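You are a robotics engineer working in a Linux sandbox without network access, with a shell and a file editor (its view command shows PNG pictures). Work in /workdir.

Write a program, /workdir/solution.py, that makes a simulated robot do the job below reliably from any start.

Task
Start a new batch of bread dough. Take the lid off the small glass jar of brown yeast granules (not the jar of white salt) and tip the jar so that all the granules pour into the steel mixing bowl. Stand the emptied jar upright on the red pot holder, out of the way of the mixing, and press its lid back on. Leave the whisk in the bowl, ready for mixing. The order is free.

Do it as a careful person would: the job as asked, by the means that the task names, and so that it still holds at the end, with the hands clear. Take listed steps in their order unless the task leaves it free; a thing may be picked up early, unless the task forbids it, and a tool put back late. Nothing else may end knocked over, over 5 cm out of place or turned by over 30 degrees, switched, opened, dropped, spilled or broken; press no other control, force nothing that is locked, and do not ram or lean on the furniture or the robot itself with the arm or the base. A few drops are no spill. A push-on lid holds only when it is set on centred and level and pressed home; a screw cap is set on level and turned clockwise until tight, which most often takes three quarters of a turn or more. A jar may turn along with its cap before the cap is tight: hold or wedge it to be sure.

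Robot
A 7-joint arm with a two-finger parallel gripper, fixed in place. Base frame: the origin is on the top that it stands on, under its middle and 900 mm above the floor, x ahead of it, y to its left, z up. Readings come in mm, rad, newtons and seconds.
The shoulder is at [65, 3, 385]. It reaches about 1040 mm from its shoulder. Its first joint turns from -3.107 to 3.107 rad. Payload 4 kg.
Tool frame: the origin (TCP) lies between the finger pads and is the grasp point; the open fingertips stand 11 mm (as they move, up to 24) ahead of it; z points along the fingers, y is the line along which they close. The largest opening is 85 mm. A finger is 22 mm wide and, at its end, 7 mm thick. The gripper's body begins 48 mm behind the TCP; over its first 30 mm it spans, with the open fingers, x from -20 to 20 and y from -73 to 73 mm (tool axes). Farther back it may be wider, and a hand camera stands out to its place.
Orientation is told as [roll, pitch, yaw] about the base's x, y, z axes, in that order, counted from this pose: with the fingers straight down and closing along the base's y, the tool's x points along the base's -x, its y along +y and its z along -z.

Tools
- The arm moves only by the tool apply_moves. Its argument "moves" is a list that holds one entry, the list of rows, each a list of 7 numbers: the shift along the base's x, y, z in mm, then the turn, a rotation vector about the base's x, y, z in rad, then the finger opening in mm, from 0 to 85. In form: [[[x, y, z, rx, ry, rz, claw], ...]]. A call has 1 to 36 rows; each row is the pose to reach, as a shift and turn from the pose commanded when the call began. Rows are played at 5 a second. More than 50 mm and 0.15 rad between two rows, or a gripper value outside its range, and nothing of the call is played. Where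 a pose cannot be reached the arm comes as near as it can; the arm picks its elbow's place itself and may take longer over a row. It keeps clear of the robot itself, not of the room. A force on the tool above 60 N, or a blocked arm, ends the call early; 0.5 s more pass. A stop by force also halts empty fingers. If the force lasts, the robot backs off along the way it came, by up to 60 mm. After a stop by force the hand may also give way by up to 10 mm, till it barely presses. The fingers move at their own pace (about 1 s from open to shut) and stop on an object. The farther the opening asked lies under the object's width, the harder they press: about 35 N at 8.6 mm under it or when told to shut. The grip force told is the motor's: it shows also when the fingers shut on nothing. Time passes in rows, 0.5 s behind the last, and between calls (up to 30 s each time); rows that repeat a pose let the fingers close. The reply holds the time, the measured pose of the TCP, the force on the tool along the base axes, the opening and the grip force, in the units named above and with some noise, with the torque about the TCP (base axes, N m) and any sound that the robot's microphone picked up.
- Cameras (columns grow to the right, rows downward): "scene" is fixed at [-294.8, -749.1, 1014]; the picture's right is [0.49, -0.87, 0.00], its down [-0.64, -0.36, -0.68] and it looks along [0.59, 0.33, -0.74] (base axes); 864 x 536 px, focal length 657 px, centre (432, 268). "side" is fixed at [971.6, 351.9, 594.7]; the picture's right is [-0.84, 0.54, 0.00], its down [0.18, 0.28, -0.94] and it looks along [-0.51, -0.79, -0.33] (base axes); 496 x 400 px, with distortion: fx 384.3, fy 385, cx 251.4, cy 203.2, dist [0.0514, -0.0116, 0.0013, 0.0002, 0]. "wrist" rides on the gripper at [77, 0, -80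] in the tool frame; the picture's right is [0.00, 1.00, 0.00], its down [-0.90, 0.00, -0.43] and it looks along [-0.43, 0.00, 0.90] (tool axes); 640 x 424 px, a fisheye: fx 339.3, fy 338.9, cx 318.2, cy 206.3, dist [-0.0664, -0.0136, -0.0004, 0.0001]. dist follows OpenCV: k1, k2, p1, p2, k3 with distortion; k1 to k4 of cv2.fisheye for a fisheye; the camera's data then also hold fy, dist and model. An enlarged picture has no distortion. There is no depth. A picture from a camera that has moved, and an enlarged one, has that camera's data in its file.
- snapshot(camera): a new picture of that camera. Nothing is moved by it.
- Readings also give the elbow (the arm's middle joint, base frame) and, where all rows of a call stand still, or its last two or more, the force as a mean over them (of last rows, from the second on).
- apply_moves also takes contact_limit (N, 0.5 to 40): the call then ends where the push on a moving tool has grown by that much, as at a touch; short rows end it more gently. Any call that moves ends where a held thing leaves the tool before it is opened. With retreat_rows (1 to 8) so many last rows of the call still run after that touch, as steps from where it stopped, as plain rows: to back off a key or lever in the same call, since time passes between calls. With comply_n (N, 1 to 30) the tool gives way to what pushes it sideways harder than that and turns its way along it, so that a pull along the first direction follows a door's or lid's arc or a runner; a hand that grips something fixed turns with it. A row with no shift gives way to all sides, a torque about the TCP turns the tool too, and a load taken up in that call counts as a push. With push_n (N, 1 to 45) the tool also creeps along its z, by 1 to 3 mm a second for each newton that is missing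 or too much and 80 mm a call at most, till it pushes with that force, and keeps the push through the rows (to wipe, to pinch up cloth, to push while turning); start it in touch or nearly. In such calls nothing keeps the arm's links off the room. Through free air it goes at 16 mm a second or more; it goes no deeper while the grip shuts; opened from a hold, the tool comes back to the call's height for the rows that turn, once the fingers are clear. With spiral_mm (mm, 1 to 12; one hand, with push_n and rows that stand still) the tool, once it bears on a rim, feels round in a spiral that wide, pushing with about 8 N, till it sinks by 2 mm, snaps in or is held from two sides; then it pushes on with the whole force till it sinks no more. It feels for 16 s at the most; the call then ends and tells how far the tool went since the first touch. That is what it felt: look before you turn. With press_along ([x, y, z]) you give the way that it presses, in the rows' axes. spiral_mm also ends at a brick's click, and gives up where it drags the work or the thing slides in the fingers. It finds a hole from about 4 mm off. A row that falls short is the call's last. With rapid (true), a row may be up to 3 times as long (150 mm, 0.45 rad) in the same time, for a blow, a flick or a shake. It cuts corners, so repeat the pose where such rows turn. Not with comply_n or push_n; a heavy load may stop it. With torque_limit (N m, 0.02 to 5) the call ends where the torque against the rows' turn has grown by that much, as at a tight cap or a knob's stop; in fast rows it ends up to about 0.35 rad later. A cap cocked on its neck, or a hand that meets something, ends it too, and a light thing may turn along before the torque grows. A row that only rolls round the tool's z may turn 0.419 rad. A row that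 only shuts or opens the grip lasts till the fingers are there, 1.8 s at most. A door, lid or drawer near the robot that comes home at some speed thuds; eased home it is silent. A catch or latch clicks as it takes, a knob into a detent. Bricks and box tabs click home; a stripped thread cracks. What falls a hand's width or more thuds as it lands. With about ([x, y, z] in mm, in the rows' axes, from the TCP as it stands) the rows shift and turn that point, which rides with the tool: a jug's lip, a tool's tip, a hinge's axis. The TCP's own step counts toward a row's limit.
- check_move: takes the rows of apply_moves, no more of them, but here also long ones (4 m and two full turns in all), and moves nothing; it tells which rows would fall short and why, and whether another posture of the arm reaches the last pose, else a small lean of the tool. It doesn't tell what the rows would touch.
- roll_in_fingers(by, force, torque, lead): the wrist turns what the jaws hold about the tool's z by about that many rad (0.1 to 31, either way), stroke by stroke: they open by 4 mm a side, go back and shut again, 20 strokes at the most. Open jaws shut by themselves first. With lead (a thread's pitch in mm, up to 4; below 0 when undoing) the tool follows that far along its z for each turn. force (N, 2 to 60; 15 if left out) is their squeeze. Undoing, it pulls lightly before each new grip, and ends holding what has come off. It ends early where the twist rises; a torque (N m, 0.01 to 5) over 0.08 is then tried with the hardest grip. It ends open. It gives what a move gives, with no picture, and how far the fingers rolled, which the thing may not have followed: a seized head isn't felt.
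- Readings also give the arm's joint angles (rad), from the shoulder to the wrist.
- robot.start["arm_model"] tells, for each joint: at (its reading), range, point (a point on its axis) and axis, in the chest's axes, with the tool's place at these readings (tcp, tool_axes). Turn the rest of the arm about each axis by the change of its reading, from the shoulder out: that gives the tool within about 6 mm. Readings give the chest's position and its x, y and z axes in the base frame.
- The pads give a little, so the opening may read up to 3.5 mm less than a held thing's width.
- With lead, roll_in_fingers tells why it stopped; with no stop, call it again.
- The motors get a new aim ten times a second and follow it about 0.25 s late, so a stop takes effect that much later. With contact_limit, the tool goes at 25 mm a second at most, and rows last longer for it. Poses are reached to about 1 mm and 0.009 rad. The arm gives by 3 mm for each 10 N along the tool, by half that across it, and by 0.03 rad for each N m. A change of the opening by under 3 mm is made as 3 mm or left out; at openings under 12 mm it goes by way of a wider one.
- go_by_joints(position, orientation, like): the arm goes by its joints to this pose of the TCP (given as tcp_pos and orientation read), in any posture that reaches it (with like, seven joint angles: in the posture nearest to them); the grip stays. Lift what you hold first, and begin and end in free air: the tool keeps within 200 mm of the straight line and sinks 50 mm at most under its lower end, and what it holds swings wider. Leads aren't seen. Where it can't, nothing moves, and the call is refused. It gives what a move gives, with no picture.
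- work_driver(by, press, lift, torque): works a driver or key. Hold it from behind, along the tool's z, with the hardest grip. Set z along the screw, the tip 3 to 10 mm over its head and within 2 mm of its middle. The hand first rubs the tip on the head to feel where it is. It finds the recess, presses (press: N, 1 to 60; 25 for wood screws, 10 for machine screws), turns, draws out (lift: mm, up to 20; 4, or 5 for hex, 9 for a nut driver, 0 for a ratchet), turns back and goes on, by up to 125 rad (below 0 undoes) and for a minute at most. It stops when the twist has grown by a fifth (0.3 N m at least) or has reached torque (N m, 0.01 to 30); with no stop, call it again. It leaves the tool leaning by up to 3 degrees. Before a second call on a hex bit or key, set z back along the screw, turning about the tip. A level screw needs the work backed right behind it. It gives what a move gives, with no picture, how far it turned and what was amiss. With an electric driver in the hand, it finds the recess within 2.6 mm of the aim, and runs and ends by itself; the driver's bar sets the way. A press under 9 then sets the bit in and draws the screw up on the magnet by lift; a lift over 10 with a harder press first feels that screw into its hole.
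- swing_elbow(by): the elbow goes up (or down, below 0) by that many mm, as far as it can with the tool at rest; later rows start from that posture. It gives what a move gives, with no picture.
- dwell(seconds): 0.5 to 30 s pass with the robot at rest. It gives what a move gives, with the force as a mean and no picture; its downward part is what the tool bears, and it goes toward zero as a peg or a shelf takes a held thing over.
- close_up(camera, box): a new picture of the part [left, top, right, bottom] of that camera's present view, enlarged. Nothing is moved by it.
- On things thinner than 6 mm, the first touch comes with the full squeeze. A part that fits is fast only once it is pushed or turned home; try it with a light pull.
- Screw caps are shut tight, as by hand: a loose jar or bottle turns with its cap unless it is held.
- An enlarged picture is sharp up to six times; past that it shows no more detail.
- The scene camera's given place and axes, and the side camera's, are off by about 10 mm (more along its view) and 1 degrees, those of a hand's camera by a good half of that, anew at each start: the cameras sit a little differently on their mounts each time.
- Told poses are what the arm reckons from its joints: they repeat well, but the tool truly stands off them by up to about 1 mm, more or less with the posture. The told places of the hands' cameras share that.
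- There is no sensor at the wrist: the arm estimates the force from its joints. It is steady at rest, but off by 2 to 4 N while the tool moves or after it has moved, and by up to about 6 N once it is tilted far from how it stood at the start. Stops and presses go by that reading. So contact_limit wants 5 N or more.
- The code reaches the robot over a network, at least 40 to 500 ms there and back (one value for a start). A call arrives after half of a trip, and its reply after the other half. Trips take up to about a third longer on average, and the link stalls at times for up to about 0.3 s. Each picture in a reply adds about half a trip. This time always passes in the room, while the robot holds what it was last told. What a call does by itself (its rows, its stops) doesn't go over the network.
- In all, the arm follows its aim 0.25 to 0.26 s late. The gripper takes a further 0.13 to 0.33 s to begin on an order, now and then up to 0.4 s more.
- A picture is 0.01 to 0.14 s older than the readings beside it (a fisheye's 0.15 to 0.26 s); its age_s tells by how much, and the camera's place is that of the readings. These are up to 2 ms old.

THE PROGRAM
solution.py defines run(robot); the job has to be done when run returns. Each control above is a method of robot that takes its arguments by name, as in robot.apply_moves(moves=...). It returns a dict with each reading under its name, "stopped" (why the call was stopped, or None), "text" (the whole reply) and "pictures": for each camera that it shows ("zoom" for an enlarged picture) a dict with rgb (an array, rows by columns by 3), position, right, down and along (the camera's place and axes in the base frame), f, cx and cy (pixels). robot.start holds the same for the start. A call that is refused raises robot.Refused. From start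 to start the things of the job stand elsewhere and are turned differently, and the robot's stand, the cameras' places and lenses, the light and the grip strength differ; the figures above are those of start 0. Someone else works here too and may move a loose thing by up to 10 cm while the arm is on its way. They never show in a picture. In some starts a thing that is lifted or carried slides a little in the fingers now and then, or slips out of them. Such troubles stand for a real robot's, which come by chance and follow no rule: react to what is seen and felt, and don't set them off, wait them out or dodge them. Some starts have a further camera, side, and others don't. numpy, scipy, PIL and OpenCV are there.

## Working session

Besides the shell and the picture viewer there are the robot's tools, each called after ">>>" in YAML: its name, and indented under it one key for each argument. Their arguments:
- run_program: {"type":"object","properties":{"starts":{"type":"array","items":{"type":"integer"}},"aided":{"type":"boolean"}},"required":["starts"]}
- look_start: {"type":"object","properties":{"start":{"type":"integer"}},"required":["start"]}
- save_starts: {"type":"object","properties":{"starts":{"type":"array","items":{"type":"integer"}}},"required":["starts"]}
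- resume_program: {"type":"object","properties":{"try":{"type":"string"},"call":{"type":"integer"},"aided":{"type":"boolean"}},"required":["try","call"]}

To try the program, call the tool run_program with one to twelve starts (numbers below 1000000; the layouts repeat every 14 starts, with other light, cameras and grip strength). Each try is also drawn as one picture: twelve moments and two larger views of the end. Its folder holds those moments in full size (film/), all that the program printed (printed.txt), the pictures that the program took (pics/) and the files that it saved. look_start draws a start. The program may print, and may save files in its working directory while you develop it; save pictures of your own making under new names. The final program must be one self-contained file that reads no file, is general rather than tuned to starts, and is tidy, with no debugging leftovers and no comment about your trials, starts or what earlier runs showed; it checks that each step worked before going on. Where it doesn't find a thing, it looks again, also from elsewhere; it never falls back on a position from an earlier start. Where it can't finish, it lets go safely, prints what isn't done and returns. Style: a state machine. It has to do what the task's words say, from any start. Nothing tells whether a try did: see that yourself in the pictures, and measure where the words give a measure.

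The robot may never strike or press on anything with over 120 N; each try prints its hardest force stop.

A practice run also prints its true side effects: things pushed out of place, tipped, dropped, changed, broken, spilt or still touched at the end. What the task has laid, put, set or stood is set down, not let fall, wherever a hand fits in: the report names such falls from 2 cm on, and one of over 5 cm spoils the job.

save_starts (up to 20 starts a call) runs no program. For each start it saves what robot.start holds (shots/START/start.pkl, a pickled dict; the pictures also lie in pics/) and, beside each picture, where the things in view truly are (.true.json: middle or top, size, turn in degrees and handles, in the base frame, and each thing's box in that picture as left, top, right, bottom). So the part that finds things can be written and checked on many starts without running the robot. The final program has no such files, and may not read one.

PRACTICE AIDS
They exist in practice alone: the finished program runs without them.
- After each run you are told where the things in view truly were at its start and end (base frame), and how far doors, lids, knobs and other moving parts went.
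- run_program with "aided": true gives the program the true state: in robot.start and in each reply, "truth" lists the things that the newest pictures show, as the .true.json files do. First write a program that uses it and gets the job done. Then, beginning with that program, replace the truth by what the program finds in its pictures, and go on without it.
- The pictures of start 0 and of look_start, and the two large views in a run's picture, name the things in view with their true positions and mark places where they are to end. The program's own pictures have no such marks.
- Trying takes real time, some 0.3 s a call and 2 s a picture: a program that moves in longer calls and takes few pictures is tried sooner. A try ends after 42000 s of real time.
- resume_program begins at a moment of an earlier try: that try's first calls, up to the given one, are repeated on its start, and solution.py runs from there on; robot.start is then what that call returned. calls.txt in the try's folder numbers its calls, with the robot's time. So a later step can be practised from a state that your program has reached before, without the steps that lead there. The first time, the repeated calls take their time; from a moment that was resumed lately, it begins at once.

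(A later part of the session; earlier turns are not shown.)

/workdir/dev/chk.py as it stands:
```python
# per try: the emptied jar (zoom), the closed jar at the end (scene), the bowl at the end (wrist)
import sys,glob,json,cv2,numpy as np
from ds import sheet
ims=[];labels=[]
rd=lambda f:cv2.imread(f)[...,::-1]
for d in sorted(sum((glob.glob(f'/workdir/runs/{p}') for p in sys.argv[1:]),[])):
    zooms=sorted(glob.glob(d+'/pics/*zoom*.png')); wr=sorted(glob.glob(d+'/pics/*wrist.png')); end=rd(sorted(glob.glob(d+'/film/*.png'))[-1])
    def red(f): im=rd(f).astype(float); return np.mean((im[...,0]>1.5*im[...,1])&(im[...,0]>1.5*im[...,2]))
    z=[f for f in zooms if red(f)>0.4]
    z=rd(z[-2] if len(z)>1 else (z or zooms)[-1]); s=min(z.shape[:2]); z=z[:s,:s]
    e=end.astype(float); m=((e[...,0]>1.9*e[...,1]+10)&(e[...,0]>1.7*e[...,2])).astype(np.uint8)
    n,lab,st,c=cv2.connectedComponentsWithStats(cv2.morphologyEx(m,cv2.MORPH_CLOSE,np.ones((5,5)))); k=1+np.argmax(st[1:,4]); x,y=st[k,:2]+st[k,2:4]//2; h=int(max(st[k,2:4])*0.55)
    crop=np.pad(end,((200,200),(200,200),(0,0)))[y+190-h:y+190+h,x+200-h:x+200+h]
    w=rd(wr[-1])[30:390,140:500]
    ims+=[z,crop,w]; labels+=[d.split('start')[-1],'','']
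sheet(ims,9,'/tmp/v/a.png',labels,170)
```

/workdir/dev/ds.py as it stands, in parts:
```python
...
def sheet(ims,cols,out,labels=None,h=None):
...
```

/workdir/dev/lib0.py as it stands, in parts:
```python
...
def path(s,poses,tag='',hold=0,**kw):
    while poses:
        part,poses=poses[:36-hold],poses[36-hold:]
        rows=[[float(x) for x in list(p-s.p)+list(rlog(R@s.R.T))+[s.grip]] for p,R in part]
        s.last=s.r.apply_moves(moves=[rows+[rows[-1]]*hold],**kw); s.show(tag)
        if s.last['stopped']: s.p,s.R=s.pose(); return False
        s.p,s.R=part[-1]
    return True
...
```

```bash
cd /workdir/dev; export PYTHONPATH=.:$PYTHONPATH; python chk.py '042*'; cd ..; grep -c . runs/0{39,4}*/printed.txt | grep -v ':1$'; grep -L 'The job is done' runs/0{39,4}*/printed.txt; echo ---; grep -n -i 'debug\|open(\|pickle\|truth\|trial\|earlier\|/workdir' solution.py; echo ---; grep -n '#\|print(' solution.py | cut -c1-150; cmp solution.py runs/042_start829517/solution.py && echo same
```

```text
runs/039_start471533/printed.txt:4
runs/039_start696242/printed.txt:2
runs/041_start140602/printed.txt:4
runs/041_start979207/printed.txt:3
runs/042_start185668/printed.txt:2
runs/042_start240543/printed.txt:3
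runs/042_start644189/printed.txt:2
runs/042_start738746/printed.txt:2
---
---
16:# The things of the job
24:WHISK_MIDDLE, HEAD_AT, HEAD_RADIUS, WHISK_RISE = 70.0, 195.0, 28.0, 0.065  # from the middle of the handle
26:# The robot
30:SHOULDER_MOMENT = 3.58  # kg m that the shoulder carries without sagging
32:CAMERA = np.array([77.0, 0.0, -80.0])  # tool frame
34:LOOK_DOWN = 0.445  # the hand's tilt at which its camera looks straight down
36:FLICK_RADIUS = 530.0  # of the wrist, at which the arm lifts most briskly
38:JAR_SLIDE = 48.0  # so far the jar can slide down in the fingers and still be held
48:# ---------------------------------------------------------------- geometry
117:# ---------------------------------------------------------------- what the arm can do
204:# ---------------------------------------------------------------- pictures
221:        self.picture, self.hand = picture, hand  # hand: TCP, tool axes and opening
222:        self.doubt = 0.0 if mount.any() else 32.0  # how far off the camera's told place may be along its view
589:    from_above = view.origin[2] > 250  # lower down, the raised end of the head is out of line
647:# ---------------------------------------------------------------- planning
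761:    load = np.interp(distance, [1000, 1045], [0.3, 0.185])  # a far bowl takes up the shoulder's reserve
892:# ---------------------------------------------------------------- the arm
897:    find: object  # find(view, centre, reach) gives a Sighting or None
898:    top: float  # the height at which it is seen
899:    distance: float  # of the camera for a close look
900:    width: float = 0.0  # between the fingers
901:    faint: bool = False  # it cannot be made out from afar
1011:# ---------------------------------------------------------------- the job
1015:    # After trouble in a state: where to go on if the hand is empty, and where if the state is given up.
1016:    # With its thing still in the hand, a state is tried again.
1044:    # Length (mm) and added tilt of the quick lift that frees the lid, for one try after another.
1051:        self.azimuth = 0.0  # in which the work lies
1072:                print(f"{self.state}: {trouble}")
1076:        print("Not done: " + "; ".join(undone) + "." if undone else "The job is done.")
1101:                print(f"on the way back: {trouble}")
1103:    # ------------------------------------------------------------ looking
1217:    # ------------------------------------------------------------ states: getting to know the scene
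1251:    # ------------------------------------------------------------ states: opening and pouring
1366:    # ------------------------------------------------------------ states: putting the jar away
1388:            print("The jar stands beside the pot holder or on its edge.")
1392:            print("There are still granules in the jar.")
1458:    # ------------------------------------------------------------ states: the whisk
same
```

View /tmp/v/a.png

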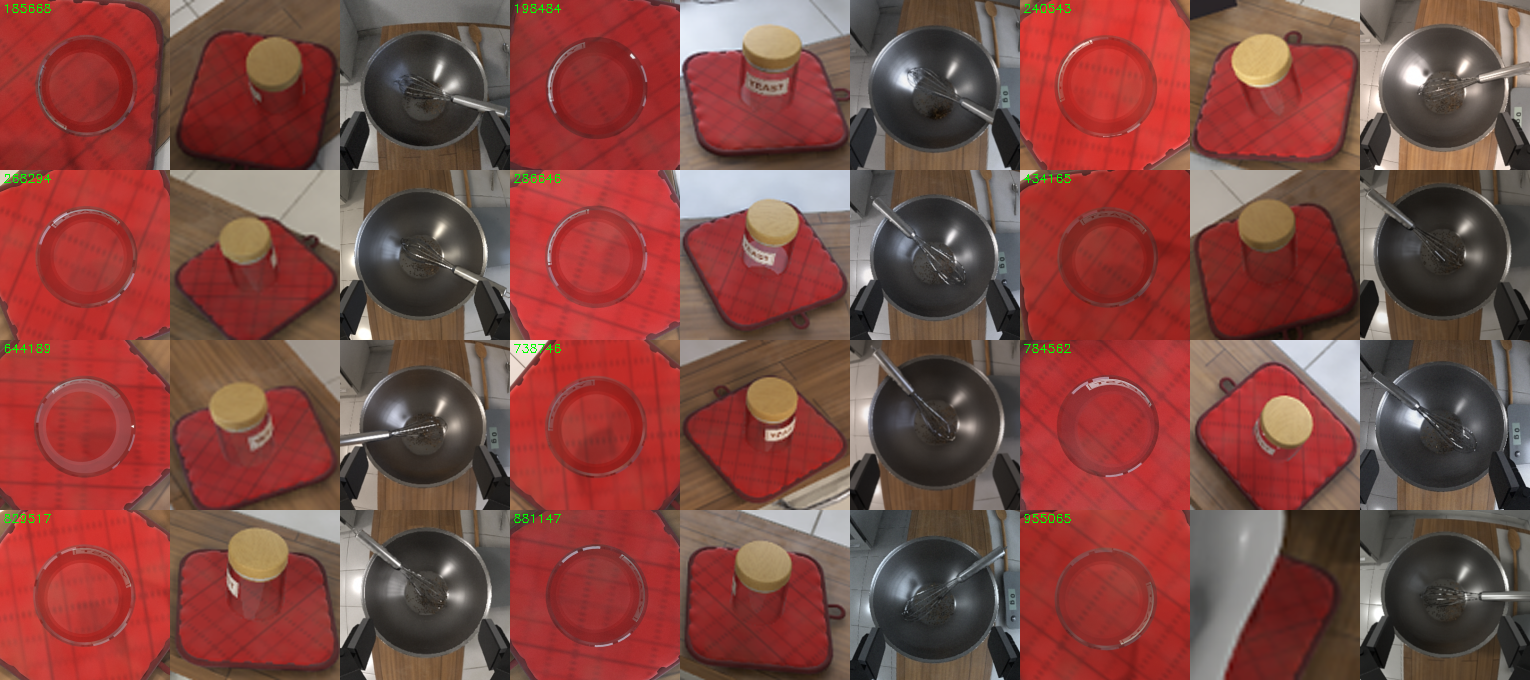

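```bash
cd /workdir/runs; python - <<'E'
import sys,glob,cv2
sys.path.insert(0,'/workdir/dev')
from ds import sheet
w=sorted(glob.glob('042_start955065/pics/*wrist.png'))[-9:-5]
sheet([cv2.imread(f)[...,::-1] for f in w],4,'/tmp/v/a.png',[f[-13:] for f in w],250)
E
grep -c 'left the fingers' 0{39,4}*/printed.txt | grep -v ':0$'
```

```text
039_start471533/printed.txt:2
041_start140602/printed.txt:3
041_start979207/printed.txt:1
042_start185668/printed.txt:1
042_start240543/printed.txt:1
042_start738746/printed.txt:1
```

View /tmp/v/a.png

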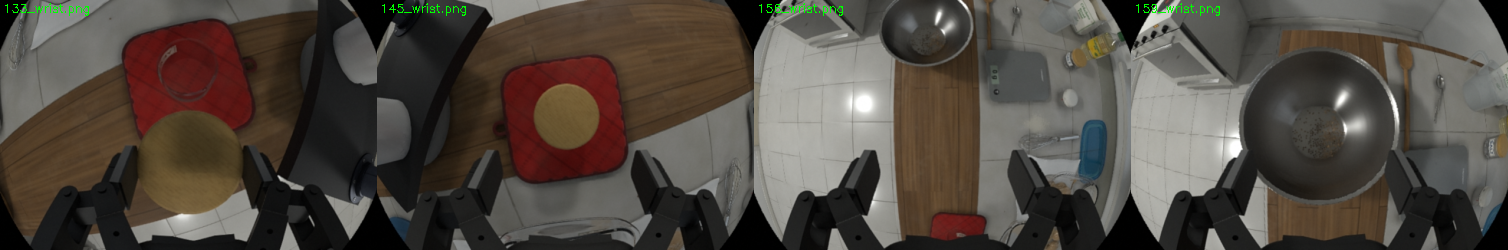

